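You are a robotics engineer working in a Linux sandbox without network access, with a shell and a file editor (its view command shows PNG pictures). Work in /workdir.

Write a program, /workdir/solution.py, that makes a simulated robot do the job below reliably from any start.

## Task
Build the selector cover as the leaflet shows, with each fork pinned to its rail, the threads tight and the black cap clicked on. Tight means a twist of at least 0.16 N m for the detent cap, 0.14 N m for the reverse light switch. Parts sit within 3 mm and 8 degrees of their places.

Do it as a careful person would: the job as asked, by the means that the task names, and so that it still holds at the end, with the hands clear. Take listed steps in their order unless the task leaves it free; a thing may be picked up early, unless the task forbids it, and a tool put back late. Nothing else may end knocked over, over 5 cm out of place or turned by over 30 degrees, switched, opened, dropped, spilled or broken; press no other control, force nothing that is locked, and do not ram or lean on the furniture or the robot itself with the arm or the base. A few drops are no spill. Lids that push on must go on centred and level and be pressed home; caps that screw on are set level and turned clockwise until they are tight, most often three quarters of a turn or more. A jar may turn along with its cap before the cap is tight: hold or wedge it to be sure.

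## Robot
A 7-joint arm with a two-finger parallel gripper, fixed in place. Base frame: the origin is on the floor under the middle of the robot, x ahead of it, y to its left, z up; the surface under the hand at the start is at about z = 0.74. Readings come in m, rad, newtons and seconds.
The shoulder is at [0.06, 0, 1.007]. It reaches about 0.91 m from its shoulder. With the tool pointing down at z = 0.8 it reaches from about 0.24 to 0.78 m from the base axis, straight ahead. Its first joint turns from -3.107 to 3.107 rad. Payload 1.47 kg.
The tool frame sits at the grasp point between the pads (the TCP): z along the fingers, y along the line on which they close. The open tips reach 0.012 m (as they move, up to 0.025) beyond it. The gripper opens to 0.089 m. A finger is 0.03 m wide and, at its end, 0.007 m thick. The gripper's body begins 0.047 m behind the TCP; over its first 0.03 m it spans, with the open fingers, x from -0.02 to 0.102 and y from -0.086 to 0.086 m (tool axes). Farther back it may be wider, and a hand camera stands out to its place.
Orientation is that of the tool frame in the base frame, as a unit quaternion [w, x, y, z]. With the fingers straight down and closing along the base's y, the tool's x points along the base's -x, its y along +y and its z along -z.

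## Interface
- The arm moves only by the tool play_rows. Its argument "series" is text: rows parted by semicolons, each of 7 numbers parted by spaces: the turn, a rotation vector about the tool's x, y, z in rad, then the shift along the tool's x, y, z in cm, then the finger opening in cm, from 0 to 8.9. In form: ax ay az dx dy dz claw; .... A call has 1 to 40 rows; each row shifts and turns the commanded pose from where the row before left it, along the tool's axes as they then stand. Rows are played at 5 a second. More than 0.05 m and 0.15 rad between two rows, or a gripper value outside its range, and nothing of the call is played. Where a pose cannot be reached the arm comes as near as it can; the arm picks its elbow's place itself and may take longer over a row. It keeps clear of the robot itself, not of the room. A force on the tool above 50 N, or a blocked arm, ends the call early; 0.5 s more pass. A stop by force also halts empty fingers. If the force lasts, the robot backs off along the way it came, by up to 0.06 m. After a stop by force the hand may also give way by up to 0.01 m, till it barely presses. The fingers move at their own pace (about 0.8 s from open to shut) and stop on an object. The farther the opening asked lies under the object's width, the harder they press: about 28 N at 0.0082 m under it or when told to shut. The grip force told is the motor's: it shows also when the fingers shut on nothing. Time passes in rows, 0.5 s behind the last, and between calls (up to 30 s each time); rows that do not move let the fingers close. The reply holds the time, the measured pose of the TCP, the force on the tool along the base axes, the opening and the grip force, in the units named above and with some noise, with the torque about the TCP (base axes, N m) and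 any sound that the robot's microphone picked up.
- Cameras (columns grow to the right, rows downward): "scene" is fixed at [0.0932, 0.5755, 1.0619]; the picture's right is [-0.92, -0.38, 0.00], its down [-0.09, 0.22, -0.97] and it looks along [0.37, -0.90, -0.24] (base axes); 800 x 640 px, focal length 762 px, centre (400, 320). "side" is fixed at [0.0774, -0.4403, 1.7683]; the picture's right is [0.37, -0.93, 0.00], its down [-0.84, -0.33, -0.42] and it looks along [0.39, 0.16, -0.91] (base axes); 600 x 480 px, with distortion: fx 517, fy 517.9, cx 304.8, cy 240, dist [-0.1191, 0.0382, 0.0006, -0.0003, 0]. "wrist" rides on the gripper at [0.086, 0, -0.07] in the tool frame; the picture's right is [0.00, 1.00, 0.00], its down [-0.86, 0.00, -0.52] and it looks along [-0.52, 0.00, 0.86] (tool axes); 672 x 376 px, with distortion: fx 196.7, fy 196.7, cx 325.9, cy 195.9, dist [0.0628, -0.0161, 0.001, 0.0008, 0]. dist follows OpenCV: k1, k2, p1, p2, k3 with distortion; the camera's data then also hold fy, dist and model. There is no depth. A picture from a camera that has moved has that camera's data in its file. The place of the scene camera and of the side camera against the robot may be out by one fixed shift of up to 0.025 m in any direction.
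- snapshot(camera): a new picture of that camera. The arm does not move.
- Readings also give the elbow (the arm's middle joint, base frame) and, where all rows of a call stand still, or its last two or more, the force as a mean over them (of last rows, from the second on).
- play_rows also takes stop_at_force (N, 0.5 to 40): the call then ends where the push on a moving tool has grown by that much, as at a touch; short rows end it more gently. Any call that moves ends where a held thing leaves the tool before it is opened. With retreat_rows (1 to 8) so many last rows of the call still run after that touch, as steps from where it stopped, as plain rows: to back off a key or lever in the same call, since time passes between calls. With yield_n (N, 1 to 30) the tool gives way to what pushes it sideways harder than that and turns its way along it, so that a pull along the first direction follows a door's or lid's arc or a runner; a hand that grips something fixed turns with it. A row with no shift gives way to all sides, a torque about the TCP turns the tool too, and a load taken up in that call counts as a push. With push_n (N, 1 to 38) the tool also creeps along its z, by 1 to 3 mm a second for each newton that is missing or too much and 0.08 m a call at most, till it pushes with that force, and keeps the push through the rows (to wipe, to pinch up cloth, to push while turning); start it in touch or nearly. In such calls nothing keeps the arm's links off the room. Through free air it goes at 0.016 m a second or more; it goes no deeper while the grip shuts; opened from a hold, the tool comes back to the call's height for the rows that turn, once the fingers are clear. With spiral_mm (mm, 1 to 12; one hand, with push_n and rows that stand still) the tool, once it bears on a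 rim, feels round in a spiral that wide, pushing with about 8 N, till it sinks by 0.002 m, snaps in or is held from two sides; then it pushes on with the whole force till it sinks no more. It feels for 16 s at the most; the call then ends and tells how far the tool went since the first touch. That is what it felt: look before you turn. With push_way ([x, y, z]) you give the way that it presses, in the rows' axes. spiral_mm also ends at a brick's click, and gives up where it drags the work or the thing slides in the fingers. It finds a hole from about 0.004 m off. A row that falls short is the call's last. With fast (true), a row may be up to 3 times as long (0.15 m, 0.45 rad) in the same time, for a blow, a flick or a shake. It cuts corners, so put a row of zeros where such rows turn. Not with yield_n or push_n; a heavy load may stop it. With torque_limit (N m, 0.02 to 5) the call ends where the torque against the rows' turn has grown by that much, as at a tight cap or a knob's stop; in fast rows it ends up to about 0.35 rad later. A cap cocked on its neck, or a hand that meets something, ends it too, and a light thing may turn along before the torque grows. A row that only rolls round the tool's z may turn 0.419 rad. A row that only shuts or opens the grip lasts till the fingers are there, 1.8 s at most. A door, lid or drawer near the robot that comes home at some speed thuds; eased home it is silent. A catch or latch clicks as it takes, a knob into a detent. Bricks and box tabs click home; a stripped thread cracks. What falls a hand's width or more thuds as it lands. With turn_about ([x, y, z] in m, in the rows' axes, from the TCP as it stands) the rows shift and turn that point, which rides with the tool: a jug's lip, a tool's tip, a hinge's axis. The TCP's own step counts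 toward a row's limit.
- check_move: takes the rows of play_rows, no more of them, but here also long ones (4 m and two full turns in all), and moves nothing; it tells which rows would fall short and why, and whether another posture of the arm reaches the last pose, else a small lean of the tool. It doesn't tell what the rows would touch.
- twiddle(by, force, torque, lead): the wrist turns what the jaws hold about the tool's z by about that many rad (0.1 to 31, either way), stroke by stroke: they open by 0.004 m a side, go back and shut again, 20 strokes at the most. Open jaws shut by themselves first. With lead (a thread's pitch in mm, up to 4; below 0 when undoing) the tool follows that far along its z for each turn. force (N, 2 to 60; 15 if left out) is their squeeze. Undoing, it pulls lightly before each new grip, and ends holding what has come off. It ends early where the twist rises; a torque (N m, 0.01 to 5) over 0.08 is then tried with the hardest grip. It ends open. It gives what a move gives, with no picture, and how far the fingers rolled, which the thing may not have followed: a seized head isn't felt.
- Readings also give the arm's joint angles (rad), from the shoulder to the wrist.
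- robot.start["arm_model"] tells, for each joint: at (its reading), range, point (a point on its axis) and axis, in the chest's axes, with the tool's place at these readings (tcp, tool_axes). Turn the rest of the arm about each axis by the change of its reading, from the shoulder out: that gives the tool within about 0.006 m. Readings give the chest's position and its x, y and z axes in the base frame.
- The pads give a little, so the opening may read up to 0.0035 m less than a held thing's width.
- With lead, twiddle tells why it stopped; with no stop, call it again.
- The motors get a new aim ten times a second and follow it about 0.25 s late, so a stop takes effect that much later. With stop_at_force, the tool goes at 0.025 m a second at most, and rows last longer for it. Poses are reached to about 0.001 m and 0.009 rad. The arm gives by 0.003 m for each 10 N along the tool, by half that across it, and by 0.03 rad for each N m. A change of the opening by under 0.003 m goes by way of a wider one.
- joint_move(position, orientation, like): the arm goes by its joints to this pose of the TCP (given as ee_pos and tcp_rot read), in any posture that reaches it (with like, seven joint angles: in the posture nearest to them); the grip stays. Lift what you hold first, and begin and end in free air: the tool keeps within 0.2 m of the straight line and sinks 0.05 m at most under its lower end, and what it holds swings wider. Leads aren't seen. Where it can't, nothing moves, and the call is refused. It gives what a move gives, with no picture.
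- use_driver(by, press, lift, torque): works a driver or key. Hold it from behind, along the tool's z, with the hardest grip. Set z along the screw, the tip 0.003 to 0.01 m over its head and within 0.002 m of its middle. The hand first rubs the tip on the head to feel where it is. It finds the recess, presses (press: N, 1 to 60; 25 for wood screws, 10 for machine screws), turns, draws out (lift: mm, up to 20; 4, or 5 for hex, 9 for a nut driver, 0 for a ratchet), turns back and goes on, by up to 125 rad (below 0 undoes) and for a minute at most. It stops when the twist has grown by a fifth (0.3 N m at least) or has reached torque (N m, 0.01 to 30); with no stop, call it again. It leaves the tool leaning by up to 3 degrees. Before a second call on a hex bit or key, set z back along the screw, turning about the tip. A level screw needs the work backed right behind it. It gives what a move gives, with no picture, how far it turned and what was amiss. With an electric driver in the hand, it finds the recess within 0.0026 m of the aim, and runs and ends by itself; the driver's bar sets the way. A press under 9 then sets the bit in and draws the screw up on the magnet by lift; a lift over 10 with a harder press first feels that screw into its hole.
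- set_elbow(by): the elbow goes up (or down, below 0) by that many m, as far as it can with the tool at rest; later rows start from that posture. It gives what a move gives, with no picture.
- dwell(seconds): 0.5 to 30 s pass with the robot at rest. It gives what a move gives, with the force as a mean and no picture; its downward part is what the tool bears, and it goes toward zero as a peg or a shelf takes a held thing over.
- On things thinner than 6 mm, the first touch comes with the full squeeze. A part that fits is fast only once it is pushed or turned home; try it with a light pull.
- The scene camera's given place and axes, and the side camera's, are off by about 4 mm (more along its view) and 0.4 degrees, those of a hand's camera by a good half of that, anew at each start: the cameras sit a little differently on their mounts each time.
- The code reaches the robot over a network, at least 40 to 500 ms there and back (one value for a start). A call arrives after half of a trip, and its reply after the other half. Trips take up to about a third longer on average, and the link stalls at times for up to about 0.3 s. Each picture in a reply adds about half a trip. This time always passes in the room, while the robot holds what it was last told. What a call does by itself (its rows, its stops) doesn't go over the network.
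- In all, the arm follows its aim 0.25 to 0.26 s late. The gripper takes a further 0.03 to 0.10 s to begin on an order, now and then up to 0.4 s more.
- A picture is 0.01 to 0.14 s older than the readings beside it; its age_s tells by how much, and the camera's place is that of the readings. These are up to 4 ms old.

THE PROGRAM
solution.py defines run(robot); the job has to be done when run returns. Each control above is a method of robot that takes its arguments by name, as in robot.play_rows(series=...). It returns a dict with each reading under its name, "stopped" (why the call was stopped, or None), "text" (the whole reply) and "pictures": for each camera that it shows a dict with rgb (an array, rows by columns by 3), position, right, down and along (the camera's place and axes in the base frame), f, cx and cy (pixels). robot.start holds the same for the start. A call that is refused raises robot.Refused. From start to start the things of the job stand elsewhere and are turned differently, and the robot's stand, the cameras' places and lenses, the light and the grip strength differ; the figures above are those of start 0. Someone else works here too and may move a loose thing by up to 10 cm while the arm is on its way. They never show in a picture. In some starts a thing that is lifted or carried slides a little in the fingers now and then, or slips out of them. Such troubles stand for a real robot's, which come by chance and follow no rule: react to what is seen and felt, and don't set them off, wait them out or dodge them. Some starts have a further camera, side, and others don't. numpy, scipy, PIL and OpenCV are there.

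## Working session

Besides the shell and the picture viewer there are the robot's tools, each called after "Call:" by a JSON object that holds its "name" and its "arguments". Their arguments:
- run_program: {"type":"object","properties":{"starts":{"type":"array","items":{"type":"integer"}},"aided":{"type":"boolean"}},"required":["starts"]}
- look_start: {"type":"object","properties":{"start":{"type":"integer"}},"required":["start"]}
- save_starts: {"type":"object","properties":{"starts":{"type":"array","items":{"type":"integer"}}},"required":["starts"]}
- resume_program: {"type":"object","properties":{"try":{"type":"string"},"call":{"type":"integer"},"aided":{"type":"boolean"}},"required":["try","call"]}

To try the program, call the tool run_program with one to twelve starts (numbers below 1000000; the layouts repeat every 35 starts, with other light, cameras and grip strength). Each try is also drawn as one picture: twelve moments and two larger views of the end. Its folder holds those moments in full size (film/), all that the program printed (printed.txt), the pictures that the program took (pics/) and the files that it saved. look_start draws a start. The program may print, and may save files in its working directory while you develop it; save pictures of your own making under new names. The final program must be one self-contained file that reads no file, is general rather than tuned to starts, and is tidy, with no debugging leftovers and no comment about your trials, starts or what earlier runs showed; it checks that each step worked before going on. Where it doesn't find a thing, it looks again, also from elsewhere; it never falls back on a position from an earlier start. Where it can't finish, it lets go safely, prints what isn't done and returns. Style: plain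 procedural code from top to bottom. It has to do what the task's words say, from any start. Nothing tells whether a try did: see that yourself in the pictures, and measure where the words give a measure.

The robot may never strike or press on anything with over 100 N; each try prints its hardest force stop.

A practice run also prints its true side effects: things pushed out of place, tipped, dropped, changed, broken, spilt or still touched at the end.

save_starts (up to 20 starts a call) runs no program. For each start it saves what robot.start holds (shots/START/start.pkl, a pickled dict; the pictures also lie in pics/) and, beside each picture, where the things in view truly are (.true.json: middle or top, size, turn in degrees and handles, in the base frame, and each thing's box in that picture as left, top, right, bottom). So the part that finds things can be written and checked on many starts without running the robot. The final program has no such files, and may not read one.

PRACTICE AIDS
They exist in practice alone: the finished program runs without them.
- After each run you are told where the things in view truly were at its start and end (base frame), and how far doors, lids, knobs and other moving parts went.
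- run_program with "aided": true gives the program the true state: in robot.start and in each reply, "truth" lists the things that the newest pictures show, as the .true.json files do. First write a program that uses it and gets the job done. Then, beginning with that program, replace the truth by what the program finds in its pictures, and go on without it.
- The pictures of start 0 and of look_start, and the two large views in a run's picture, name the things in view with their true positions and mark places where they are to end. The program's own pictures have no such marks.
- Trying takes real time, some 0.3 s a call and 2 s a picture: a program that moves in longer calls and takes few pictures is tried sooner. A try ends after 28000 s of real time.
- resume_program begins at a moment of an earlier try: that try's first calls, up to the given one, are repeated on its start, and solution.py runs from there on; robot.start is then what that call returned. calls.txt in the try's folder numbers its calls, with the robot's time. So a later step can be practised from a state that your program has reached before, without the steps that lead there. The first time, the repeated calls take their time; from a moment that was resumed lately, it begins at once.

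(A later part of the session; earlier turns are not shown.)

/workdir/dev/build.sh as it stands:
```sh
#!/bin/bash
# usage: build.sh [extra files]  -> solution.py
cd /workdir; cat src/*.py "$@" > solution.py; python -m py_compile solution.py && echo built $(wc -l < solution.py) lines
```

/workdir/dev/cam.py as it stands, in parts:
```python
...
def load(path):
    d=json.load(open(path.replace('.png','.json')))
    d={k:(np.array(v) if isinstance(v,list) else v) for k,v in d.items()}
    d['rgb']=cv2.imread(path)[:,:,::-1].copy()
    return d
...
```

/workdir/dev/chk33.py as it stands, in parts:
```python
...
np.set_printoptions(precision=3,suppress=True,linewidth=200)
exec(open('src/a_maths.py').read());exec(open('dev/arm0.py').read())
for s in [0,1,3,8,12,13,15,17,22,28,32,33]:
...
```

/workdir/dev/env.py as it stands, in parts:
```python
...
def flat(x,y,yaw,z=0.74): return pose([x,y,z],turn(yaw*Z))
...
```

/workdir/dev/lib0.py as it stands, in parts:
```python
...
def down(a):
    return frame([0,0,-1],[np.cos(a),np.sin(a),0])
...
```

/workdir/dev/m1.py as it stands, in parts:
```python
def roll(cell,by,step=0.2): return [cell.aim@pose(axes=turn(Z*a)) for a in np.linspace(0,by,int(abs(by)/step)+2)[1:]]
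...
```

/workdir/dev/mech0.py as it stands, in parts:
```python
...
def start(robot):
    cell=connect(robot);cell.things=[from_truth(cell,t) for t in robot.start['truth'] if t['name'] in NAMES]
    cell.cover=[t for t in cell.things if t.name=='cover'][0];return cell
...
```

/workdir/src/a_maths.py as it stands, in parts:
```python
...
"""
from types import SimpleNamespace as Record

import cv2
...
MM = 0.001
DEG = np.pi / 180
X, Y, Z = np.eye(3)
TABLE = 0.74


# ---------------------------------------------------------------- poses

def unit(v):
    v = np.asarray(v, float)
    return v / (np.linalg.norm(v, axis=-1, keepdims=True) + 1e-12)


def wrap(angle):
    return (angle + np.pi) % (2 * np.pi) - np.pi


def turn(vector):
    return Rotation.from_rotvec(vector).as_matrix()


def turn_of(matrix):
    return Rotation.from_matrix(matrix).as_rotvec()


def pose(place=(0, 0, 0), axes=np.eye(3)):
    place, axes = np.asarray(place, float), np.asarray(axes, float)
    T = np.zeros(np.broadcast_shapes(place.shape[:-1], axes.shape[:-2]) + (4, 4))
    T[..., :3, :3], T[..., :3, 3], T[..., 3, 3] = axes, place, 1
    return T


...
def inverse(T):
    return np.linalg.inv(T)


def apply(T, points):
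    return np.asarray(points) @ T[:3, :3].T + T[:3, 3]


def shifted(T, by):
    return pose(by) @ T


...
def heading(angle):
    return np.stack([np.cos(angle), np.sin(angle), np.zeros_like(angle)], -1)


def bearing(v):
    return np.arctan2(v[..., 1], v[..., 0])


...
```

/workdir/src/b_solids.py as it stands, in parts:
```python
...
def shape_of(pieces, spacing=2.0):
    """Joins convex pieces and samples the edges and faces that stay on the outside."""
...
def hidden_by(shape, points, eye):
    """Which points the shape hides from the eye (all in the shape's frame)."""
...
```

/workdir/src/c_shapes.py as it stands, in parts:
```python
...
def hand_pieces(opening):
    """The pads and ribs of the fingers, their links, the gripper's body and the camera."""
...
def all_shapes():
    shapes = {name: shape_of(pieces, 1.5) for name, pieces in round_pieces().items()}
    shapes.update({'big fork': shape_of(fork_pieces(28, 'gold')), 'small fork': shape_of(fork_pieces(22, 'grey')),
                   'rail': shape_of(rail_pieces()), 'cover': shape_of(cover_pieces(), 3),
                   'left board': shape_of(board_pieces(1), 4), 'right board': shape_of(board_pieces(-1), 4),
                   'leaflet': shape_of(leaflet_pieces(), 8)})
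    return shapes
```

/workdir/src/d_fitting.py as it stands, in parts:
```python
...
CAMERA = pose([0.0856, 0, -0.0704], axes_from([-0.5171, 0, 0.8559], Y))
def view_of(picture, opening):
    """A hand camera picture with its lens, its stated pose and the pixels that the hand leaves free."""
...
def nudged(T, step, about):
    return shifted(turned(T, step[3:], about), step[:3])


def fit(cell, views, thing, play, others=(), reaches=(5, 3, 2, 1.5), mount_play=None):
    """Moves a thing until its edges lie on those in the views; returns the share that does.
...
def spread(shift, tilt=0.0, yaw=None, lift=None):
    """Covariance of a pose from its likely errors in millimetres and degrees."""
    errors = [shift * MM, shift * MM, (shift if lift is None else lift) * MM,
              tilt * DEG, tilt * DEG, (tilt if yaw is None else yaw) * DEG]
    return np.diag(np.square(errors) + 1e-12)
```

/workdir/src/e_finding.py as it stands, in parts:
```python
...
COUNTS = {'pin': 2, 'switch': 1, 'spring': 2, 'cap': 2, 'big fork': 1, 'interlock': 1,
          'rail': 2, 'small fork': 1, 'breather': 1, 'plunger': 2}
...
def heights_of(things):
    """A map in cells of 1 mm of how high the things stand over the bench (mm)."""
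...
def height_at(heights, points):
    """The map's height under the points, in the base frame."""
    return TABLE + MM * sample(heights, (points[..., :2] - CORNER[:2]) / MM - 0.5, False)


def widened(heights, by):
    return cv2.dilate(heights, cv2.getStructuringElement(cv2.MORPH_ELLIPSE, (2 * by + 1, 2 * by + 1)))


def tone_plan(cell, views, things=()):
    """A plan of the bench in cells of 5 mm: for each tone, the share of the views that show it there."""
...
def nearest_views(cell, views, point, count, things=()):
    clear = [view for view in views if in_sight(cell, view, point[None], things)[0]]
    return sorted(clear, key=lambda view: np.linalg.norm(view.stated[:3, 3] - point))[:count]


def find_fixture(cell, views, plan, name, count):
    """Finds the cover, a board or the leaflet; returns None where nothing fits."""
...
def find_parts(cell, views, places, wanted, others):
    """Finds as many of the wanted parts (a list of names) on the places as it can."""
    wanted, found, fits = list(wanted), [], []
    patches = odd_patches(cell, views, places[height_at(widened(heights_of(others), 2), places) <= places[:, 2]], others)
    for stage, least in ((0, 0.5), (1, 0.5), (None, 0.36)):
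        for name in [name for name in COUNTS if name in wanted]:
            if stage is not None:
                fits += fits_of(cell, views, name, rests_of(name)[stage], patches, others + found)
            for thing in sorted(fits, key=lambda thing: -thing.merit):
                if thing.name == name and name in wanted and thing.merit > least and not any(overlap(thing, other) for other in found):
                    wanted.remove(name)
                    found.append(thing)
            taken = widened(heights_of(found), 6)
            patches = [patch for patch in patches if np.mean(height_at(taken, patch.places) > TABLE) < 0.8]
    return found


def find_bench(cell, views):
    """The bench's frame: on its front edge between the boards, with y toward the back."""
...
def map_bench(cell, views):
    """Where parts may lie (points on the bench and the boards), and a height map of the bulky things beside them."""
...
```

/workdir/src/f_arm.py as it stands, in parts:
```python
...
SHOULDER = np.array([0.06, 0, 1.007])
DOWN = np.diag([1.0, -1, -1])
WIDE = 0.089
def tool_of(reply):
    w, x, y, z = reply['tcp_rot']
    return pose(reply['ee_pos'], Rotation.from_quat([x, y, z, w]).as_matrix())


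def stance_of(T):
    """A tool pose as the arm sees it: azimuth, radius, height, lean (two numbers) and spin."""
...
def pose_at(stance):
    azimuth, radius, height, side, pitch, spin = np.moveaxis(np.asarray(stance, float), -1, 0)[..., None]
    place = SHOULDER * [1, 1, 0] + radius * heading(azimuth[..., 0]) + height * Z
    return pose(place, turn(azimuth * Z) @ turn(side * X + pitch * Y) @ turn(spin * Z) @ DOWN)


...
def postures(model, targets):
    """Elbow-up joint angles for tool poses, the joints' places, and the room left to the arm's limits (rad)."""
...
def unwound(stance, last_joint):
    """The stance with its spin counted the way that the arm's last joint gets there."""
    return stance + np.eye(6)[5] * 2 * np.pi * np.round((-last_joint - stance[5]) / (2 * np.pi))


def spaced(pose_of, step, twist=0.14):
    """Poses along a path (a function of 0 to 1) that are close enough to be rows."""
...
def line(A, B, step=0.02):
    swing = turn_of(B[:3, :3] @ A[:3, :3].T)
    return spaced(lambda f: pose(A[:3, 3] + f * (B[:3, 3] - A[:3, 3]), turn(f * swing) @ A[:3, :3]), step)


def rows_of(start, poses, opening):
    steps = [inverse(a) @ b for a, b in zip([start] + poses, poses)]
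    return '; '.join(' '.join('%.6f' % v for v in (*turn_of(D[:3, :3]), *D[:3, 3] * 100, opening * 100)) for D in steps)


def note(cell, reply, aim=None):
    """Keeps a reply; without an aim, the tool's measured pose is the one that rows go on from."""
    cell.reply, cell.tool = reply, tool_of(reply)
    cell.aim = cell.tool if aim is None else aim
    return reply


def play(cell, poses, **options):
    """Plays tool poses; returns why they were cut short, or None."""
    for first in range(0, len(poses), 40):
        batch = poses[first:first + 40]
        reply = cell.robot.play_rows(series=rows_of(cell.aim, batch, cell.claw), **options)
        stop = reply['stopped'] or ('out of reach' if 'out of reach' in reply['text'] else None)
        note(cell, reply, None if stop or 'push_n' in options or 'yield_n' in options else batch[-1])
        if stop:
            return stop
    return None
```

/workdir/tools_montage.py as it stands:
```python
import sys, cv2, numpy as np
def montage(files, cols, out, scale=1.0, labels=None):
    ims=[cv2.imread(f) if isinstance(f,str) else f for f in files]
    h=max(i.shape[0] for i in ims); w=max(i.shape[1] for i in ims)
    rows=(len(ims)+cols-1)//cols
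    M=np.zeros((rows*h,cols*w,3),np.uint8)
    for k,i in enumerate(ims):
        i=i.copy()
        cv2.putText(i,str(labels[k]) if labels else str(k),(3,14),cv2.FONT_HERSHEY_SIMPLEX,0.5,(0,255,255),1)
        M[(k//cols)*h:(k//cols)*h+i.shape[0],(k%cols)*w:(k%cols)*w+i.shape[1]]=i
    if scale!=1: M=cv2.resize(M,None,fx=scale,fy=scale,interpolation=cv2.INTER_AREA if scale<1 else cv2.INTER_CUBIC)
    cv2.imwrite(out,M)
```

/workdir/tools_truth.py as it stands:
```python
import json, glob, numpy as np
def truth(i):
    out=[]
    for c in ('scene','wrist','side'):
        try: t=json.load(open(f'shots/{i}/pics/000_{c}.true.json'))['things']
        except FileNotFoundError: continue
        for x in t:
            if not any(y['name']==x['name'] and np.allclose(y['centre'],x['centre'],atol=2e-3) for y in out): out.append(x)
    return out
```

View /workdir/tmp/a.png

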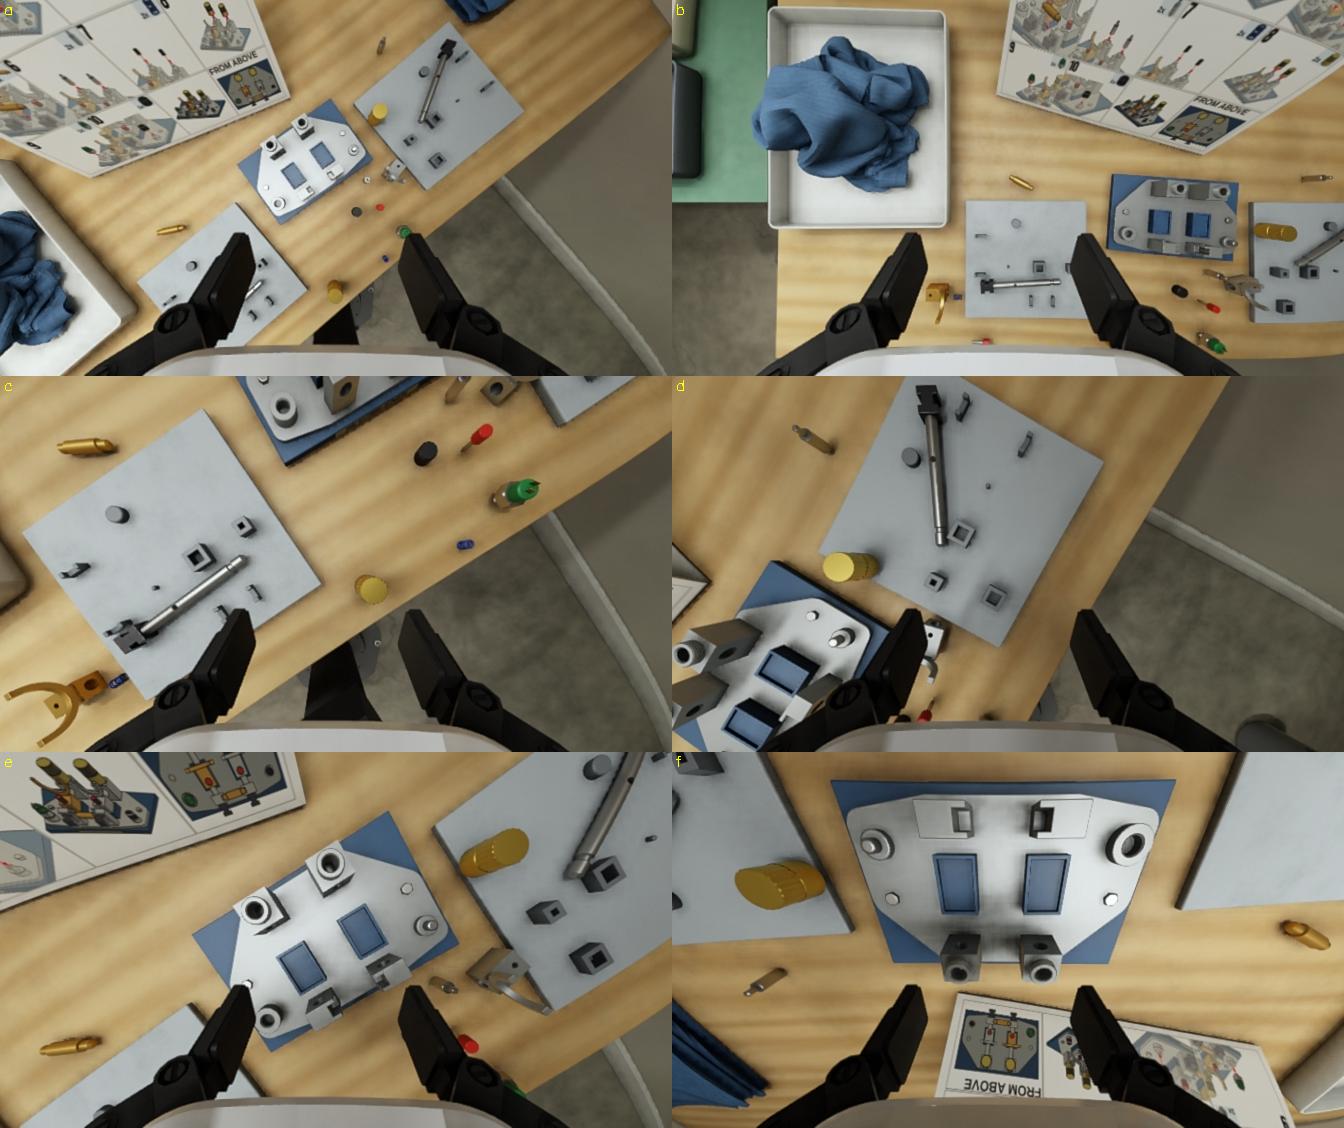

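```bash
cd /workdir; cat > tmp/q.py <<'E'
exec(open('/workdir/dev/env.py').read())
for s in range(35):
    T=truth(s);c=[t for t in T if t['name']=='selector cover'][0];C=flat(*c['centre'][:2],c['yaw']*DEG)
    r=lambda p:np.hypot(*(apply(C,np.array(p)*MM)-SHOULDER)[:2])
    far=sorted([(round(float(np.hypot(t['centre'][0]-0.06,t['centre'][1])),2),t['name'].split()[-1]) for t in T])
    print(s,len(T),'caps %.2f %.2f sw %.2f br %.2f rail45 %.2f %.2f'%(r((-34,50,0)),r((34,50,0)),r((-90,-38,0)),r((90,-38,0)),r((-34,-155,0)),r((34,-155,0))),far[0],far[-2:])
m=pickle.load(open('shots/0/start.pkl','rb'))['arm_model'];print(m)
for r in (0.66,0.68,0.70,0.72,0.74):
    q,p,room=postures(m,pose_at([[0,r,0.74+z,0,0,0] for z in (0.03,0.1,0.15)]));print(r,room,q[1])
print(p[1])
E
python tmp/q.py
```

```text
0 16 caps 0.60 0.63 sw 0.50 br 0.60 rail45 0.43 0.47 (0.22, 'pin') [(0.75, 'rail'), (0.8, 'plunger')]
1 16 caps 0.43 0.49 sw 0.44 br 0.58 rail45 0.56 0.61 (0.3, 'pin') [(0.78, 'cap'), (0.8, 'pin')]
2 16 caps 0.69 0.70 sw 0.59 br 0.63 rail45 0.49 0.50 (0.4, 'spring') [(0.76, 'plunger'), (0.83, 'pin')]
3 16 caps 0.57 0.64 sw 0.57 br 0.72 rail45 0.69 0.74 (0.34, 'plunger') [(0.81, 'cap'), (0.84, 'rail')]
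4 16 caps 0.70 0.71 sw 0.60 br 0.65 rail45 0.50 0.52 (0.4, 'fork') [(0.75, 'spring'), (0.81, 'fork')]
5 16 caps 0.73 0.72 sw 0.66 br 0.63 rail45 0.54 0.52 (0.41, 'plunger') [(0.73, 'rail'), (0.8, 'plunger')]
6 16 caps 0.55 0.58 sw 0.45 br 0.54 rail45 0.37 0.41 (0.32, 'plunger') [(0.72, 'plunger'), (0.74, 'cap')]
7 16 caps 0.62 0.62 sw 0.54 br 0.54 rail45 0.42 0.42 (0.35, 'cap') [(0.66, 'pin'), (0.69, 'fork')]
8 16 caps 0.59 0.61 sw 0.50 br 0.55 rail45 0.39 0.42 (0.32, 'plunger') [(0.67, 'pin'), (0.71, 'cap')]
9 16 caps 0.51 0.52 sw 0.41 br 0.47 rail45 0.31 0.34 (0.37, 'pin') [(0.77, 'fork'), (0.77, 'spring')]
10 16 caps 0.62 0.61 sw 0.55 br 0.52 rail45 0.42 0.41 (0.38, 'rail') [(0.75, 'cap'), (0.75, 'plunger')]
11 16 caps 0.60 0.55 sw 0.60 br 0.45 rail45 0.50 0.44 (0.24, 'pin') [(0.7, 'spring'), (0.74, 'pin')]
12 16 caps 0.57 0.51 sw 0.60 br 0.43 rail45 0.54 0.47 (0.37, 'plunger') [(0.74, 'plunger'), (0.86, 'switch')]
13 16 caps 0.64 0.66 sw 0.55 br 0.59 rail45 0.44 0.46 (0.35, 'rail') [(0.76, 'fork'), (0.77, 'switch')]
14 16 caps 0.61 0.55 sw 0.67 br 0.49 rail45 0.62 0.56 (0.33, 'spring') [(0.69, 'fork'), (0.69, 'plunger')]
15 16 caps 0.61 0.63 sw 0.51 br 0.58 rail45 0.42 0.45 (0.28, 'pin') [(0.73, 'rail'), (0.74, 'plunger')]
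16 16 caps 0.59 0.60 sw 0.50 br 0.53 rail45 0.38 0.40 (0.3, 'pin') [(0.68, 'rail'), (0.69, 'switch')]
17 16 caps 0.47 0.54 sw 0.42 br 0.60 rail45 0.51 0.57 (0.39, 'pin') [(0.72, 'spring'), (0.76, 'cap')]
18 16 caps 0.64 0.59 sw 0.63 br 0.49 rail45 0.52 0.46 (0.23, 'switch') [(0.72, 'spring'), (0.8, 'plunger')]
19 16 caps 0.65 0.67 sw 0.56 br 0.61 rail45 0.46 0.48 (0.36, 'cap') [(0.72, 'spring'), (0.75, 'rail')]
20 16 caps 0.64 0.64 sw 0.56 br 0.56 rail45 0.44 0.44 (0.35, 'cap') [(0.67, 'cap'), (0.7, 'spring')]
21 16 caps 0.58 0.65 sw 0.50 br 0.67 rail45 0.53 0.60 (0.39, 'fork') [(0.71, 'plunger'), (0.81, 'rail')]
22 16 caps 0.37 0.39 sw 0.44 br 0.50 rail45 0.56 0.58 (0.22, 'spring') [(0.64, 'cap'), (0.69, 'fork')]
23 16 caps 0.44 0.38 sw 0.47 br 0.29 rail45 0.40 0.34 (0.32, 'pin') [(0.64, 'spring'), (0.68, 'cap')]
24 16 caps 0.37 0.43 sw 0.37 br 0.52 rail45 0.50 0.54 (0.22, 'spring') [(0.76, 'cap'), (0.77, 'pin')]
25 16 caps 0.68 0.61 sw 0.72 br 0.54 rail45 0.66 0.59 (0.45, 'plunger') [(0.75, 'rail'), (0.83, 'spring')]
26 16 caps 0.61 0.55 sw 0.65 br 0.47 rail45 0.59 0.52 (0.37, 'cap') [(0.68, 'plunger'), (0.72, 'spring')]
27 16 caps 0.59 0.61 sw 0.50 br 0.54 rail45 0.39 0.41 (0.28, 'plunger') [(0.77, 'rail'), (0.79, 'plunger')]
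28 16 caps 0.72 0.66 sw 0.73 br 0.57 rail45 0.63 0.57 (0.32, 'rail') [(0.77, 'rail'), (0.83, 'cap')]
29 16 caps 0.63 0.64 sw 0.54 br 0.57 rail45 0.42 0.44 (0.38, 'pin') [(0.71, 'pin'), (0.72, 'cap')]
30 16 caps 0.58 0.53 sw 0.60 br 0.43 rail45 0.51 0.44 (0.36, 'spring') [(0.74, 'switch'), (0.78, 'cap')]
31 16 caps 0.65 0.65 sw 0.56 br 0.58 rail45 0.44 0.45 (0.36, 'spring') [(0.73, 'cap'), (0.77, 'switch')]
32 16 caps 0.69 0.71 sw 0.60 br 0.64 rail45 0.49 0.51 (0.44, 'plunger') [(0.8, 'spring'), (0.81, 'pin')]
33 16 caps 0.54 0.54 sw 0.62 br 0.64 rail45 0.74 0.74 (0.35, 'plunger') [(0.65, 'cap'), (0.68, 'spring')]
34 16 caps 0.54 0.56 sw 0.44 br 0.51 rail45 0.35 0.38 (0.25, 'spring') [(0.68, 'rail'), (0.7, 'cap')]
{'at': [-0.66026, 0.02548, -0.05323, 1.77256, 0.00157, 1.34321, 2.42723], 'range': [[-3.05433, 3.05433], [-2.02458, 2.05949], [-3.05433, 3.05433], [-0.05236, 3.15905], [-3.05433, 3.05433], [-1.65806, 3.10669], [-3.05433, 3.05433]], 'point': [[0.06, 0.0, 0.0], [0.06, 0.0, 0.0], [0.0659, -0.0046, 0.2929], [0.1056, -0.0389, 0.2916], [0.3711, -0.2687, 0.2899], [0.3711, -0.2687, 0.2899], [0.4286, -0.3185, 0.1929]], 'axis': [[0.0, 0.0, 1.0], [0.6133, 0.7899, 0.0], [0.0201, -0.0156, 0.9997], [0.6545, 0.7561, -0.0014], [0.7365, -0.6379, -0.2253], [0.6547, 0.7559, 0.0002], [0.0004, -0.0001, -1.0]], 'slides': [False, False, False, False, False, False, False], 'tcp': [0.4286, -0.3185, 0.0431], 'tool_axes': [[-1.0, -0.0005, -0.0004], [-0.0005, 1.0, -0.0001], [0.0004, -0.0001, -1.0]]}
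0.66 [0.7547 0.716  0.6482] [-0.      0.7864 -0.      1.266   0.      1.0892 -0.0001]
0.68 [0.6003 0.5552 0.4739] [-0.0001  0.879  -0.      1.1052  0.      1.1574 -0.0001]
0.7 [0.4069 0.3473 0.2291] [-0.0001  0.9965 -0.      0.8973  0.0001  1.2478 -0.0001]
0.72 [ 0.0953 -0.1366 -1.    ] [-0.0001  1.2627 -0.      0.4134  0.0001  1.4654 -0.0001]
0.74 [-1. -1. -1.] [-0.0001  1.3735 -0.      0.2148  0.0001  1.5487 -0.    ]
[[ 0.06    0.      1.007 ]
 [ 0.06    0.      1.007 ]
 [ 0.3369 -0.      1.1027]
 [ 0.3541  0.      1.0531]
 [ 0.7038  0.      1.0848]
 [ 0.7038  0.      1.0848]
 [ 0.7802  0.      0.9881]]
```

```bash
cd /workdir; cp -r src tmp/src_bak1; python - <<'E'
import re
p='src/a_maths.py';s=open(p).read()
s=s.replace("from types import SimpleNamespace as Record\n","from functools import cache\nfrom types import SimpleNamespace as Record\n")
s=s.replace("TABLE = 0.74\n","TABLE = 0.74\n\n\nclass Setback(Exception):\n    \"\"\"A step did not go as planned.\"\"\"\n")
open(p,'w').write(s)
p='src/f_arm.py';s=open(p).read()
i=s.index('def note(')
s=s[:i]+'''def note(cell, reply, aim=None):
    """Keeps a reply; without an aim, the tool's measured pose is the one that rows go on from."""
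    cell.reply, cell.tool = reply, tool_of(reply)
    cell.aim, cell.in_step = (cell.tool, False) if aim is None else (aim, cell.in_step)
    cell.clicks += any(word in line for line in reply['text'].splitlines() if 'heard' in line for word in ('snap', 'click'))
    if cell.held and 'left the tool' in reply['text']:
        raise Setback(f'the {cell.held.name} slipped out of the fingers')


def play(cell, poses, **options):
    """Plays tool poses; returns why they were cut short, or None."""
    for first in range(0, len(poses), 40):
        batch = poses[first:first + 40]
        reply = cell.robot.play_rows(series=rows_of(cell.aim, batch, cell.claw), **options)
        stop = reply['stopped'] or ('out of reach' if 'out of reach' in reply['text'] else None)
        note(cell, reply, None if stop or 'push_n' in options or 'yield_n' in options else batch[-1])
        if stop:
            return stop
    return None


def move(cell, poses, **options):
    stop = play(cell, poses, **options)
    if stop:
        raise Setback(f'a move was cut short: {stop}')


def set_claw(cell, opening):
    cell.claw = float(np.clip(opening, 0, WIDE))
    play(cell, [cell.aim] * 2)


def straighten(cell):
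    """In free air, after a touch or a drift of the elbow: gives the arm a known aim and its usual posture."""
    joints = postures(cell.model, cell.tool[None])[0][0]
    if not cell.in_step or abs(cell.reply['joint angles'][2] - joints[2]) > 0.35:
        aim = cell.tool
        joints[6] += 2 * np.pi * round((cell.reply['joint angles'][6] - joints[6]) / (2 * np.pi))
        try:
            reply = cell.robot.joint_move(position=aim[:3, 3].tolist(), like=joints.tolist(),
                                          orientation=np.roll(Rotation.from_matrix(aim[:3, :3]).as_quat(), 1).tolist())
        except cell.robot.Refused:
            return
        cell.in_step = True
        note(cell, reply, aim)


def settle(cell, T):
    """Takes up what is left between the tool and a pose that it was sent to."""
    for _ in range(3):
        miss, swing = T[:3, 3] - cell.tool[:3, 3], turn_of(T[:3, :3] @ cell.tool[:3, :3].T)
        if np.linalg.norm(miss * [1, 1, 0.5]) < 0.0005 and np.linalg.norm(swing) < 0.3 * DEG:
            return
        move(cell, line(cell.aim, nudged(cell.aim, 0.8 * np.concatenate([miss, swing]), cell.aim[:3, 3])))
'''
open(p,'w').write(s)
E
cat > src/g_moving.py <<'E'


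# ---------------------------------------------------------------- moving clear of things

@cache
def hand_points(opening_mm):
    """Points over the fingers, over their links, and over the body with the camera."""
    pieces = hand_pieces(opening_mm * MM)
    shapes = shape_of(pieces[:4], 3.5), shape_of(pieces[4:6], 6), shape_of(pieces[6:], 9)
    return [np.vstack([shape.corners, shape.edges[:, 0], shape.skin[:, 0]]) for shape in shapes]


def chart_of(cell, parts):
    """Height maps of the fixtures and the given parts, widened by 1, 3 and 8 mm."""
    fine = widened(np.maximum(cell.clutter, heights_of(cell.boards + cell.large + parts)), 1)
    near = widened(fine, 2)
    return Record(fine=fine, near=near, wide=widened(widened(near, 2), 3))


def rise(heights, poses, points):
    """How far each pose has to rise for points that ride on it to clear a height map."""
    needs = np.zeros(len(poses))
    for first in range(0, len(poses), 200):
        chunk = np.float32(poses[first:first + 200])
        places = np.float32(points) @ chunk[:, :3, :3].transpose(0, 2, 1) + chunk[:, None, :3, 3]
        needs[first:first + 200] = (height_at(heights, places) - places[..., 2]).max(1)
    return needs


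def arm_room(cell, chart, poses):
    """The room that each pose leaves to the joints' limits; below 0 where the arm cannot take it or would hit something."""
    _, places, room = postures(cell.model, poses)
    ends = places[:, 3], places[:, 5], places[:, 6], poses[:, :3, 3] - 0.12 * poses[:, :3, 2]
    middles = np.concatenate([np.linspace(a, b, count, axis=1) for a, b, count in zip(ends, ends[1:], (12, 5, 3))], 1)
    around = np.vstack([0.055 * heading(np.arange(8) * np.pi / 4) - 0.025 * Z, -0.055 * Z])
    points = middles[:, :, None] + around
    return np.where((points[..., 2] > height_at(chart.wide, points)).all((1, 2)), room, -1)


def headroom(cell, chart, poses):
    """How far each pose has to rise for the hand and its load to travel, also over parts that are not known."""
    if not hasattr(chart, 'travel'):
        chart.travel = np.maximum(cv2.dilate(chart.wide, np.ones((13, 13))) + 10, 60)
    openings = {round(cell.reply['grip_width'] / MM), round(cell.claw / MM)}
    points = [group[::3] for opening in openings for group in hand_points(opening)]
    if cell.held:
        points.append(apply(cell.held.in_hand, cell.held.shape.edges[::5, 0]))
    return rise(chart.travel, poses, np.vstack(points))


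def aloft(cell, chart, T):
    return shifted(T, max(0, headroom(cell, chart, T[None])[0]) * Z)


def route(cell, chart, goal):
    """Poses from the aim to a goal: up, around the robot as low as is clear, and down."""
    start = unwound(stance_of(aloft(cell, chart, cell.aim)), cell.reply['joint angles'][6])
    end = unwound(stance_of(goal), postures(cell.model, goal[None])[0][0, 6])
    ways = []
    for radius in (None, 0.6, 0.48, 0.36):
        stops = np.array([start, end] if radius is None else [start, start, end, end])
        stops[1:-1, 1] = np.minimum(stops[1:-1, 1], radius or 0)
        stops[1:-1, 2] = stops[:, 2].max()
        stances = np.vstack([np.linspace(a, b, 2 + int(np.max(abs(b - a) * [32, 50, 50, 8, 8, 6]))) for a, b in zip(stops, stops[1:])])
        lift = max(0, headroom(cell, chart, pose_at(stances)).max() - 0.002)
        if arm_room(cell, chart, shifted(pose_at(stances), lift * Z)).min() > -0.09:
            ways.append((3 * lift + abs(np.diff(stops[:, 1])).sum(), stops + lift * np.eye(6)[2]))
            if lift < 0.04:
                break
    if not ways:
        raise Setback('there is no clear way for the arm')
    stops = min(ways, key=lambda way: way[0])[1]
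    legs = [line(cell.aim, pose_at(stops[0]), 0.03)]
    legs += [spaced(lambda f: pose_at(a + f * (b - a)), 0.045) for a, b in zip(stops, stops[1:])]
    return sum(legs, []) + line(pose_at(stops[-1]), goal, 0.03)


def travel(cell, chart, T):
    """Takes the tool to a pose, or as low over it as it can travel."""
    if not cell.in_step:
        move(cell, line(cell.aim, aloft(cell, chart, cell.aim), 0.02))
    straighten(cell)
    move(cell, route(cell, chart, aloft(cell, chart, T)))
E
cat > src/h_looking.py <<'E'


# ---------------------------------------------------------------- looking

def look(cell):
    return view_of(cell.robot.snapshot(camera='wrist')['pictures']['wrist'], cell.reply['grip_width'])


def views_from(cell, chart, poses):
    views = []
    for T in poses:
        try:
            travel(cell, chart, T)
        except Setback:
            if cell.held:
                raise
        views.append(look(cell))
    return views


def screens(cell):
    """The things that may hide a part from the camera."""
    return cell.large + [part for part in cell.parts if part.placed]


def close_views(cell, point, count=3, spun=False):
    """Views of a point from nearby and from several sides; `spun` also has the camera turned between them."""
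    chart, azimuth = chart_of(cell, cell.parts), bearing(point - SHOULDER)
    rays = unit([(u, v, 1) for u, v in ((-0.6, -0.45), (0.6, -0.45), (0, -0.65), (-0.6, 0), (0.6, 0), (0, 0.1))]) @ CAMERA[:3, :3].T
    axes = np.array([turn((azimuth + spin) * Z) @ turn(-tilt * Y) @ DOWN for spin in np.arange(-5, 6) * 0.52 for tilt in (0, 0.25, 0.55)])
    ways, eyes = (axes @ rays.T).transpose(0, 2, 1), axes @ CAMERA[:3, 3]
    distances = np.array([0.12, 0.14, 0.16, 0.19, 0.22, 0.26, 0.31])[:, None, None, None]
    poses = pose(point - distances * ways - eyes[:, None], axes[:, None]).reshape(len(distances), -1, 4, 4)
    clear = headroom(cell, chart, poses.reshape(-1, 4, 4)).reshape(len(distances), -1) < 0
    nearest, index = clear.argmax(0)[clear.any(0)], np.flatnonzero(clear.any(0))
    poses, ways, cost = poses[nearest, index], ways.reshape(-1, 3)[index], 12 * distances.ravel()[nearest]
    cost += np.where(arm_room(cell, chart, poses) > 0, 0, np.inf) + 3 * (ways[:, 2] > -0.7)
    for thing in cell.large:
        back = inverse(thing.pose)
        cost += [9 * hidden_by(thing.shape, apply(back, point[None]), apply(back @ T, CAMERA[:3, 3]))[0] for T in poses]
    spins, last, chosen = stance_of(poses)[:, 5], stance_of(cell.aim)[5], []
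    while len(chosen) < count and np.isfinite(cost).any():
        k = np.argmin(cost + 0.3 * abs(spins - last))
        chosen.append(k)
        last = spins[k]
        cost += 3 * np.exp(-np.sum((ways - ways[k]) ** 2, 1) / 0.25) + spun * 4 * np.exp(-wrap(spins - last) ** 2)
    chosen.sort(key=lambda k: spins[k] * np.sign(np.mean(spins[chosen]) - stance_of(cell.aim)[5]))
    return views_from(cell, chart, poses[chosen])


def ring_views(cell, azimuths):
    """Views from over the height of the leaflet."""
    return views_from(cell, chart_of(cell, []), [pose_at([azimuth, 0.44, 1.09, 0, -0.55, 0]) for azimuth in azimuths])


def find_fixtures(cell):
    """Finds the cover, the leaflet, the boards and the bench, and sets the camera's seat on the hand right."""
    move(cell, line(cell.aim, shifted(cell.aim, max(0, 1.09 - cell.aim[2, 3]) * Z)))
    first, steps, todo, views = stance_of(cell.aim)[0], [], [-1, 0, 1], []
    while todo:
        steps += todo
        views += ring_views(cell, first + 0.7 * np.array(todo))
        cover = find_fixture(cell, views, tone_plan(cell, views), 'cover', 4)
        middle, span = (wrap(bearing(cover.pose[:3, 3] - SHOULDER) - first), 1.6) if cover else (0, 0.7 * max(steps) + 0.8)
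        todo = [k for k in range(-8, 9) if k not in steps and abs(0.7 * k - middle) < span and abs(first + 0.7 * k) < 2.9]
    plan = tone_plan(cell, views)
    leaflet, *boards = (find_fixture(cell, views, plan, name, 8) for name in ('leaflet', 'left board', 'right board'))
    if not (cover and leaflet and all(boards)):
        raise Setback('the cover, the leaflet and the parts boards are not all in sight')
    cell.cover, cell.large, cell.boards = cover, [cover, leaflet], boards
    near = close_views(cell, apply(cover.pose, 0.06 * Z), 5, spun=True)
    mount_play = np.diag(np.square([0.002, 0.002, 0.005, 0.005, 0.005, 0.005]))
    if fit(cell, near, cover, spread(5, 0, 2, 0), reaches=(8, 6, 4, 3, 2, 1.5, 1.5), mount_play=mount_play) < 0.55:
        cell.mount = np.eye(4)
        raise Setback('the cover does not match its close views')
    for thing in [leaflet] + boards:
        fit(cell, nearest_views(cell, views + near, thing.pose[:3, 3], 5), thing, spread(3, 0, 1, 0))
    cell.bench = find_bench(cell, views)
    cell.places, cell.clutter = map_bench(cell, views)


def missing(cell):
    have = [part.name for part in cell.parts]
    return [name for name, count in COUNTS.items() for _ in range(count - have.count(name))]


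def survey(cell, phase=0.0):
    """Sweeps the bench in arcs and finds the loose parts afresh."""
    chart, middle, poses = chart_of(cell, cell.parts), bearing(cell.cover.pose[:3, 3] - SHOULDER), []
    spots = cell.places[::40][height_at(chart.wide, cell.places[::40]) < TABLE + 0.06]
    for arc, (radius, pitch) in enumerate(((0.33, 0.25), (0.52, 0.4), (0.71, 0.55))):
        azimuths = middle + (np.arange(-12, 13) + phase) * 0.17 / radius
        tools = pose_at([(azimuth, radius, TABLE, 0, -pitch, 0) for azimuth in azimuths if abs(azimuth - middle) < 1.6 and abs(azimuth) < 2.9])
        tools[:, :2, 3] -= (tools[:, :3, :3] @ CAMERA[:3, 3])[:, :2]
        tools[:, 2, 3] += np.maximum(headroom(cell, chart, tools), 0.1)
        useful = np.sum(np.linalg.norm(((tools @ CAMERA)[:, None, :3, 3] - spots)[..., :2], axis=2) < 0.13, 1) > 25
        poses += list(tools[useful & (tools[:, 2, 3] < TABLE + 0.2) & (arm_room(cell, chart, tools) > 0)][::(-1) ** arc])
    views = views_from(cell, chart, poses)
    cell.parts = [part for part in cell.parts if part.placed]
    cell.leads = find_loose(cell, views, cell.places)


def find_loose(cell, views, places):
    """Adds the missing parts that the views show on the places; returns the spots of what else stands out."""
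    others = cell.large + cell.parts
    found, patches = find_parts(cell, views, places, missing(cell), others)
    cell.parts += found
    return [patch.places.mean(0) for patch in sorted(patches, key=lambda patch: -len(patch.places))]
E
python - <<'E'
p='/workdir/src/e_finding.py';s=open(p).read()
s=s.replace("""            patches = [patch for patch in patches if np.mean(height_at(taken, patch.places) > TABLE) < 0.8]
    return found
""","""            patches = [patch for patch in patches if np.mean(height_at(taken, patch.places) > TABLE) < 0.8]
    return found, patches
""")
s=s.replace('''"""Finds as many of the wanted parts (a list of names) on the places as it can."""''','''"""Finds as many of the wanted parts (a list of names) on the places as it can; also returns the patches left over."""''')
open(p,'w').write(s)
E
cat > dev/s1.py <<'E'

import pickle,time,resource,traceback
np.set_printoptions(precision=2,suppress=True,linewidth=200)
def L(*a):
    with open('log.txt','a') as f: print(*a,file=f)
def connect(robot):
    cell=Record(robot=robot,model=robot.start['arm_model'],claw=WIDE,mount=np.eye(4),shapes=all_shapes(),held=None,clicks=0,in_step=True,
        parts=[],boards=[],large=[],clutter=np.uint16(0))
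    note(cell,robot.start,tool_of(robot.start));return cell
LOOKS=[]
_look=look
def look(cell):
    r=cell.robot.snapshot(camera='wrist');p=r['pictures']['wrist'];LOOKS.append(({k:v for k,v in p.items() if k!='rgb'},cell.reply['grip_width'],cell.reply['t']))
    return view_of(p,cell.reply['grip_width'])
_play=play
def play(cell,poses,**o):
    s=_play(cell,poses,**o)
    if s: L('STOP',s,cell.reply['t'],stance_of(cell.tool))
    return s
_route=route
def route(cell,chart,goal):
    try: return _route(cell,chart,goal)
    except Setback: L('NOROUTE',stance_of(cell.aim),stance_of(goal));raise
def find_loose(cell,views,places): return []
def run(robot):
    cell=connect(robot)
    try:
        find_fixtures(cell);n=len(LOOKS);L('fixtures',cell.reply['t'],n,time.process_time(),cell.mount[:3,3]*1000)
        survey(cell);L('survey',cell.reply['t'],len(LOOKS),time.process_time(),resource.getrusage(0).ru_maxrss/1e3)
        pickle.dump(dict(looks=LOOKS,n=n,mount=cell.mount,fix={t.name:t.pose for t in cell.large+cell.boards},bench=cell.bench),open('survey.pkl','wb'))
    except Exception: L(traceback.format_exc());pickle.dump(dict(looks=LOOKS),open('survey.pkl','wb'))
E
bash dev/build.sh dev/s1.py
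```

```text
built 1180 lines
```

Call:
{"name": "run_program", "arguments": {"starts": [0,33]}}

```text
start 0: the program ran to its end; ended at 116 s after 58 calls; force stops 0; side effects: none; picture: runs/016_start0/film.png
truly, at the start (base frame, m): selector cover middle [0.524, -0.335, 0.771], turned -94.0 degrees; big shift fork middle [0.374, 0.118, 0.771], turned 179.0 degrees; selector rail middle [0.392, -0.044, 0.758], turned -177.0 degrees; fork pin middle [0.276, 0.034, 0.747], turned -2.0 degrees; detent plunger middle [0.417, -0.405, 0.759], turned -94.0 degrees; detent spring middle [0.361, 0.08, 0.745], turned -180.0 degrees; small shift fork middle [0.397, -0.458, 0.768], turned 12.0 degrees; selector rail middle [0.477, -0.623, 0.758], turned 32.0 degrees; fork pin middle [0.361, -0.389, 0.757], turned -102.0 degrees; detent plunger middle [0.598, -0.59, 0.759], turned -85.0 degrees; detent spring middle [0.271, -0.334, 0.748], turned 165.0 degrees; interlock plunger middle [0.589, -0.046, 0.747], turned 62.0 degrees; detent cap middle [0.291, -0.217, 0.759], turned -177.0 degrees; detent cap middle [0.5, -0.497, 0.769], turned -38.0 degrees; reverse light switch middle [0.292, -0.395, 0.76], turned 119.0 degrees; breather cap middle [0.38, -0.35, 0.747], turned 86.0 degrees
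truly, at the end (base frame, m): selector cover middle [0.524, -0.335, 0.771], turned -94.0 degrees; big shift fork middle [0.374, 0.118, 0.771], turned 179.0 degrees; selector rail middle [0.392, -0.044, 0.758], turned -177.0 degrees; fork pin middle [0.276, 0.034, 0.747], turned -2.0 degrees; detent plunger middle [0.417, -0.405, 0.759], turned -94.0 degrees; detent spring middle [0.361, 0.08, 0.745], turned -180.0 degrees; small shift fork middle [0.397, -0.458, 0.768], turned 12.0 degrees; selector rail middle [0.477, -0.623, 0.758], turned 32.0 degrees; fork pin middle [0.361, -0.389, 0.757], turned -102.0 degrees; detent plunger middle [0.598, -0.59, 0.759], turned -85.0 degrees; detent spring middle [0.271, -0.334, 0.748], turned 165.0 degrees; interlock plunger middle [0.589, -0.046, 0.747], turned 62.0 degrees; detent cap middle [0.291, -0.217, 0.759], turned -177.0 degrees; detent cap middle [0.5, -0.497, 0.769], turned -38.0 degrees; reverse light switch middle [0.292, -0.395, 0.76], turned 119.0 degrees; breather cap middle [0.38, -0.35, 0.747], turned 86.0 degrees
  return _methods._mean(a, axis=axis, dtype=dtype,
  ret = ret.dtype.type(ret / rcount)

start 33: the program ran to its end; ended at 123 s after 65 calls; force stops 0; side effects: none; picture: runs/016_start33/film.png
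truly, at the start (base frame, m): selector cover middle [0.535, 0.345, 0.771], turned 121.0 degrees; big shift fork middle [0.433, 0.195, 0.771], turned -84.0 degrees; selector rail middle [0.13, 0.545, 0.754], turned 41.0 degrees; fork pin middle [0.312, 0.493, 0.756], turned 67.0 degrees; detent plunger middle [0.161, 0.337, 0.759], turned -93.0 degrees; detent spring middle [0.105, 0.376, 0.748], turned -71.0 degrees; small shift fork middle [0.415, 0.075, 0.768], turned 15.0 degrees; selector rail middle [0.631, -0.116, 0.748], turned 99.0 degrees; fork pin middle [0.549, 0.02, 0.756], turned -140.0 degrees; detent plunger middle [0.479, 0.137, 0.759], turned -51.0 degrees; detent spring middle [0.686, 0.259, 0.748], turned 50.0 degrees; interlock plunger middle [0.243, 0.496, 0.757], turned -60.0 degrees; detent cap middle [0.322, 0.565, 0.759], turned 24.0 degrees; detent cap middle [0.492, 0.066, 0.769], turned -40.0 degrees; reverse light switch middle [0.4, 0.138, 0.76], turned -153.0 degrees; breather cap middle [0.686, 0.184, 0.747], turned 9.0 degrees
truly, at the end (base frame, m): selector cover middle [0.535, 0.345, 0.771], turned 121.0 degrees; big shift fork middle [0.433, 0.195, 0.771], turned -84.0 degrees; selector rail middle [0.13, 0.545, 0.754], turned 41.0 degrees; fork pin middle [0.312, 0.493, 0.756], turned 67.0 degrees; detent plunger middle [0.161, 0.337, 0.759], turned -93.0 degrees; detent spring middle [0.105, 0.376, 0.748], turned -71.0 degrees; small shift fork middle [0.415, 0.075, 0.768], turned 15.0 degrees; selector rail middle [0.631, -0.116, 0.748], turned 99.0 degrees; fork pin middle [0.549, 0.02, 0.756], turned -140.0 degrees; detent plunger middle [0.479, 0.137, 0.759], turned -51.0 degrees; detent spring middle [0.686, 0.259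, 0.748], turned 50.0 degrees; interlock plunger middle [0.243, 0.496, 0.757], turned -60.0 degrees; detent cap middle [0.322, 0.565, 0.759], turned 24.0 degrees; detent cap middle [0.492, 0.066, 0.769], turned -40.0 degrees; reverse light switch middle [0.4, 0.138, 0.76], turned -153.0 degrees; breather cap middle [0.686, 0.184, 0.747], turned 9.0 degrees
  return _methods._mean(a, axis=axis, dtype=dtype,
  ret = ret.dtype.type(ret / rcount)
```

```bash
cd /workdir; cat runs/016_start0/log.txt; echo; cat runs/016_start33/log.txt; ls runs/016_start0 runs/016_start0/pics | head -50
```

```text
fixtures 71.8 10 16.526022914 [-0.82 -1.58 -5.71]
survey 115.8 24 17.386262344 182.876

STOP out of reach 15.4 [ 2.11  0.44  1.09 -0.   -0.55  0.  ]
fixtures 69.5 10 17.406947921 [ 0.3   0.4  -3.42]
survey 122.3 28 18.50385239 183.348
runs/016_start0:
calls.txt
film
film.png
log.txt
pics
printed.txt
solution.py
survey.pkl

runs/016_start0/pics:
000_scene.json
000_scene.png
000_side.json
000_side.png
000_wrist.json
000_wrist.png
004_wrist.json
004_wrist.png
007_wrist.json
007_wrist.png
010_wrist.json
010_wrist.png
014_wrist.json
014_wrist.png
017_wrist.json
017_wrist.png
021_wrist.json
021_wrist.png
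025_wrist.json
025_wrist.png
028_wrist.json
028_wrist.png
030_wrist.json
030_wrist.png
034_wrist.json
034_wrist.png
038_wrist.json
038_wrist.png
041_wrist.json
041_wrist.png
044_wrist.json
044_wrist.png
046_wrist.json
046_wrist.png
050_wrist.json
050_wrist.png
052_wrist.json
052_wrist.png
056_wrist.json
```

```bash
cd /workdir; cut -c1-220 runs/016_start33/calls.txt | head -24; cat > dev/env2.py <<'E'
exec(open('/workdir/dev/env.py').read())
def load(s):
    d=sorted(glob.glob(f'/workdir/runs/*_start{s}/survey.pkl'))[-1];D=pickle.load(open(d,'rb'))
    fs=sorted(glob.glob(os.path.dirname(d)+'/pics/*wrist.png'))[1:];V=[]
    for f,(p,w,t) in zip(fs,D['looks']):
        p=dict(p);p['rgb']=cv2.imread(f)[:,:,::-1];v=view_of(p,w);v.t=t;V.append(v)
    return D,V
NAMES={'big shift fork':'big fork','small shift fork':'small fork','selector rail':'rail','fork pin':'pin','detent plunger':'plunger','detent spring':'spring','interlock plunger':'interlock','detent cap':'cap','reverse light switch':'switch','breather cap':'breather','selector cover':'cover'}
E
python - <<'E'
exec(open('/workdir/dev/env2.py').read())
D,V=load(0)
for v in V: print(v.t,stance_of(v.tool).round(2),(v.stated[2,3]-TABLE).round(3))
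montage([v.rgb[:,:,::-1] for v in V[5:]],4,'tmp/a.png',scale=0.6)
E
```

```text
1 3.1 s play_rows
2 8.1 s play_rows
3 8.4 s snapshot
4 11.2 s play_rows
5 11.5 s snapshot
6 15.4 s play_rows
7 15.7 s snapshot
8 19.6 s play_rows
9 26.7 s play_rows
10 26.9 s snapshot
11 28.1 s play_rows
12 30.7 s joint_move
13 33.3 s play_rows
14 33.6 s snapshot
15 47.6 s play_rows
16 47.9 s snapshot
17 49.7 s joint_move
18 53.9 s play_rows
19 54.2 s snapshot
20 61.6 s play_rows
21 61.9 s snapshot
22 63.5 s joint_move
23 65.5 s play_rows
24 65.8 s snapshot
6.6 [-1.41  0.44  1.09  0.   -0.56 -0.  ] 0.455
11.2 [-0.71  0.44  1.09 -0.01 -0.55 -0.  ] 0.458
14.2 [-0.01  0.44  1.09 -0.   -0.55 -0.  ] 0.453
24.9 [-2.11  0.44  1.09  0.   -0.56 -0.  ] 0.456
32.1 [ 0.68  0.44  1.09 -0.   -0.55  0.01] 0.453
47.9 [-0.62  0.48  0.85  0.   -0.    0.  ] 0.182
54.1 [-0.63  0.64  0.82 -0.    0.    2.08] 0.148
61.1 [-0.57  0.51  0.82 -0.   -0.01 -1.62] 0.149
64.2 [-0.5   0.56  0.83 -0.   -0.01 -2.73] 0.162
71.8 [-0.75  0.58  0.82 -0.   -0.    0.64] 0.148
79.9 [ 0.68  0.47  0.84 -0.   -0.4   0.  ] 0.198
83.7 [ 0.35  0.47  0.84  0.   -0.4   0.  ] 0.197
86.0 [ 0.02  0.47  0.84 -0.   -0.4   0.01] 0.198
88.4 [-0.3   0.47  0.84 -0.   -0.41  0.  ] 0.199
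92.2 [-0.63  0.47  0.84  0.   -0.41  0.01] 0.198
94.7 [-0.96  0.47  0.84  0.   -0.4   0.  ] 0.198
98.5 [-1.28  0.47  0.84  0.01 -0.4   0.  ] 0.2
101.0 [-1.35  0.68  0.84  0.01 -0.55  0.  ] 0.206
103.5 [-1.1   0.67  0.84 -0.   -0.55 -0.  ] 0.207
106.2 [-0.87  0.67  0.84 -0.   -0.55 -0.  ] 0.206
108.7 [-0.63  0.68  0.84 -0.   -0.55 -0.  ] 0.205
111.0 [-0.39  0.68  0.84 -0.   -0.55 -0.01] 0.203
113.3 [-0.15  0.68  0.84  0.   -0.55  0.  ] 0.205
115.8 [ 0.09  0.68  0.84 -0.   -0.55 -0.  ] 0.205
```

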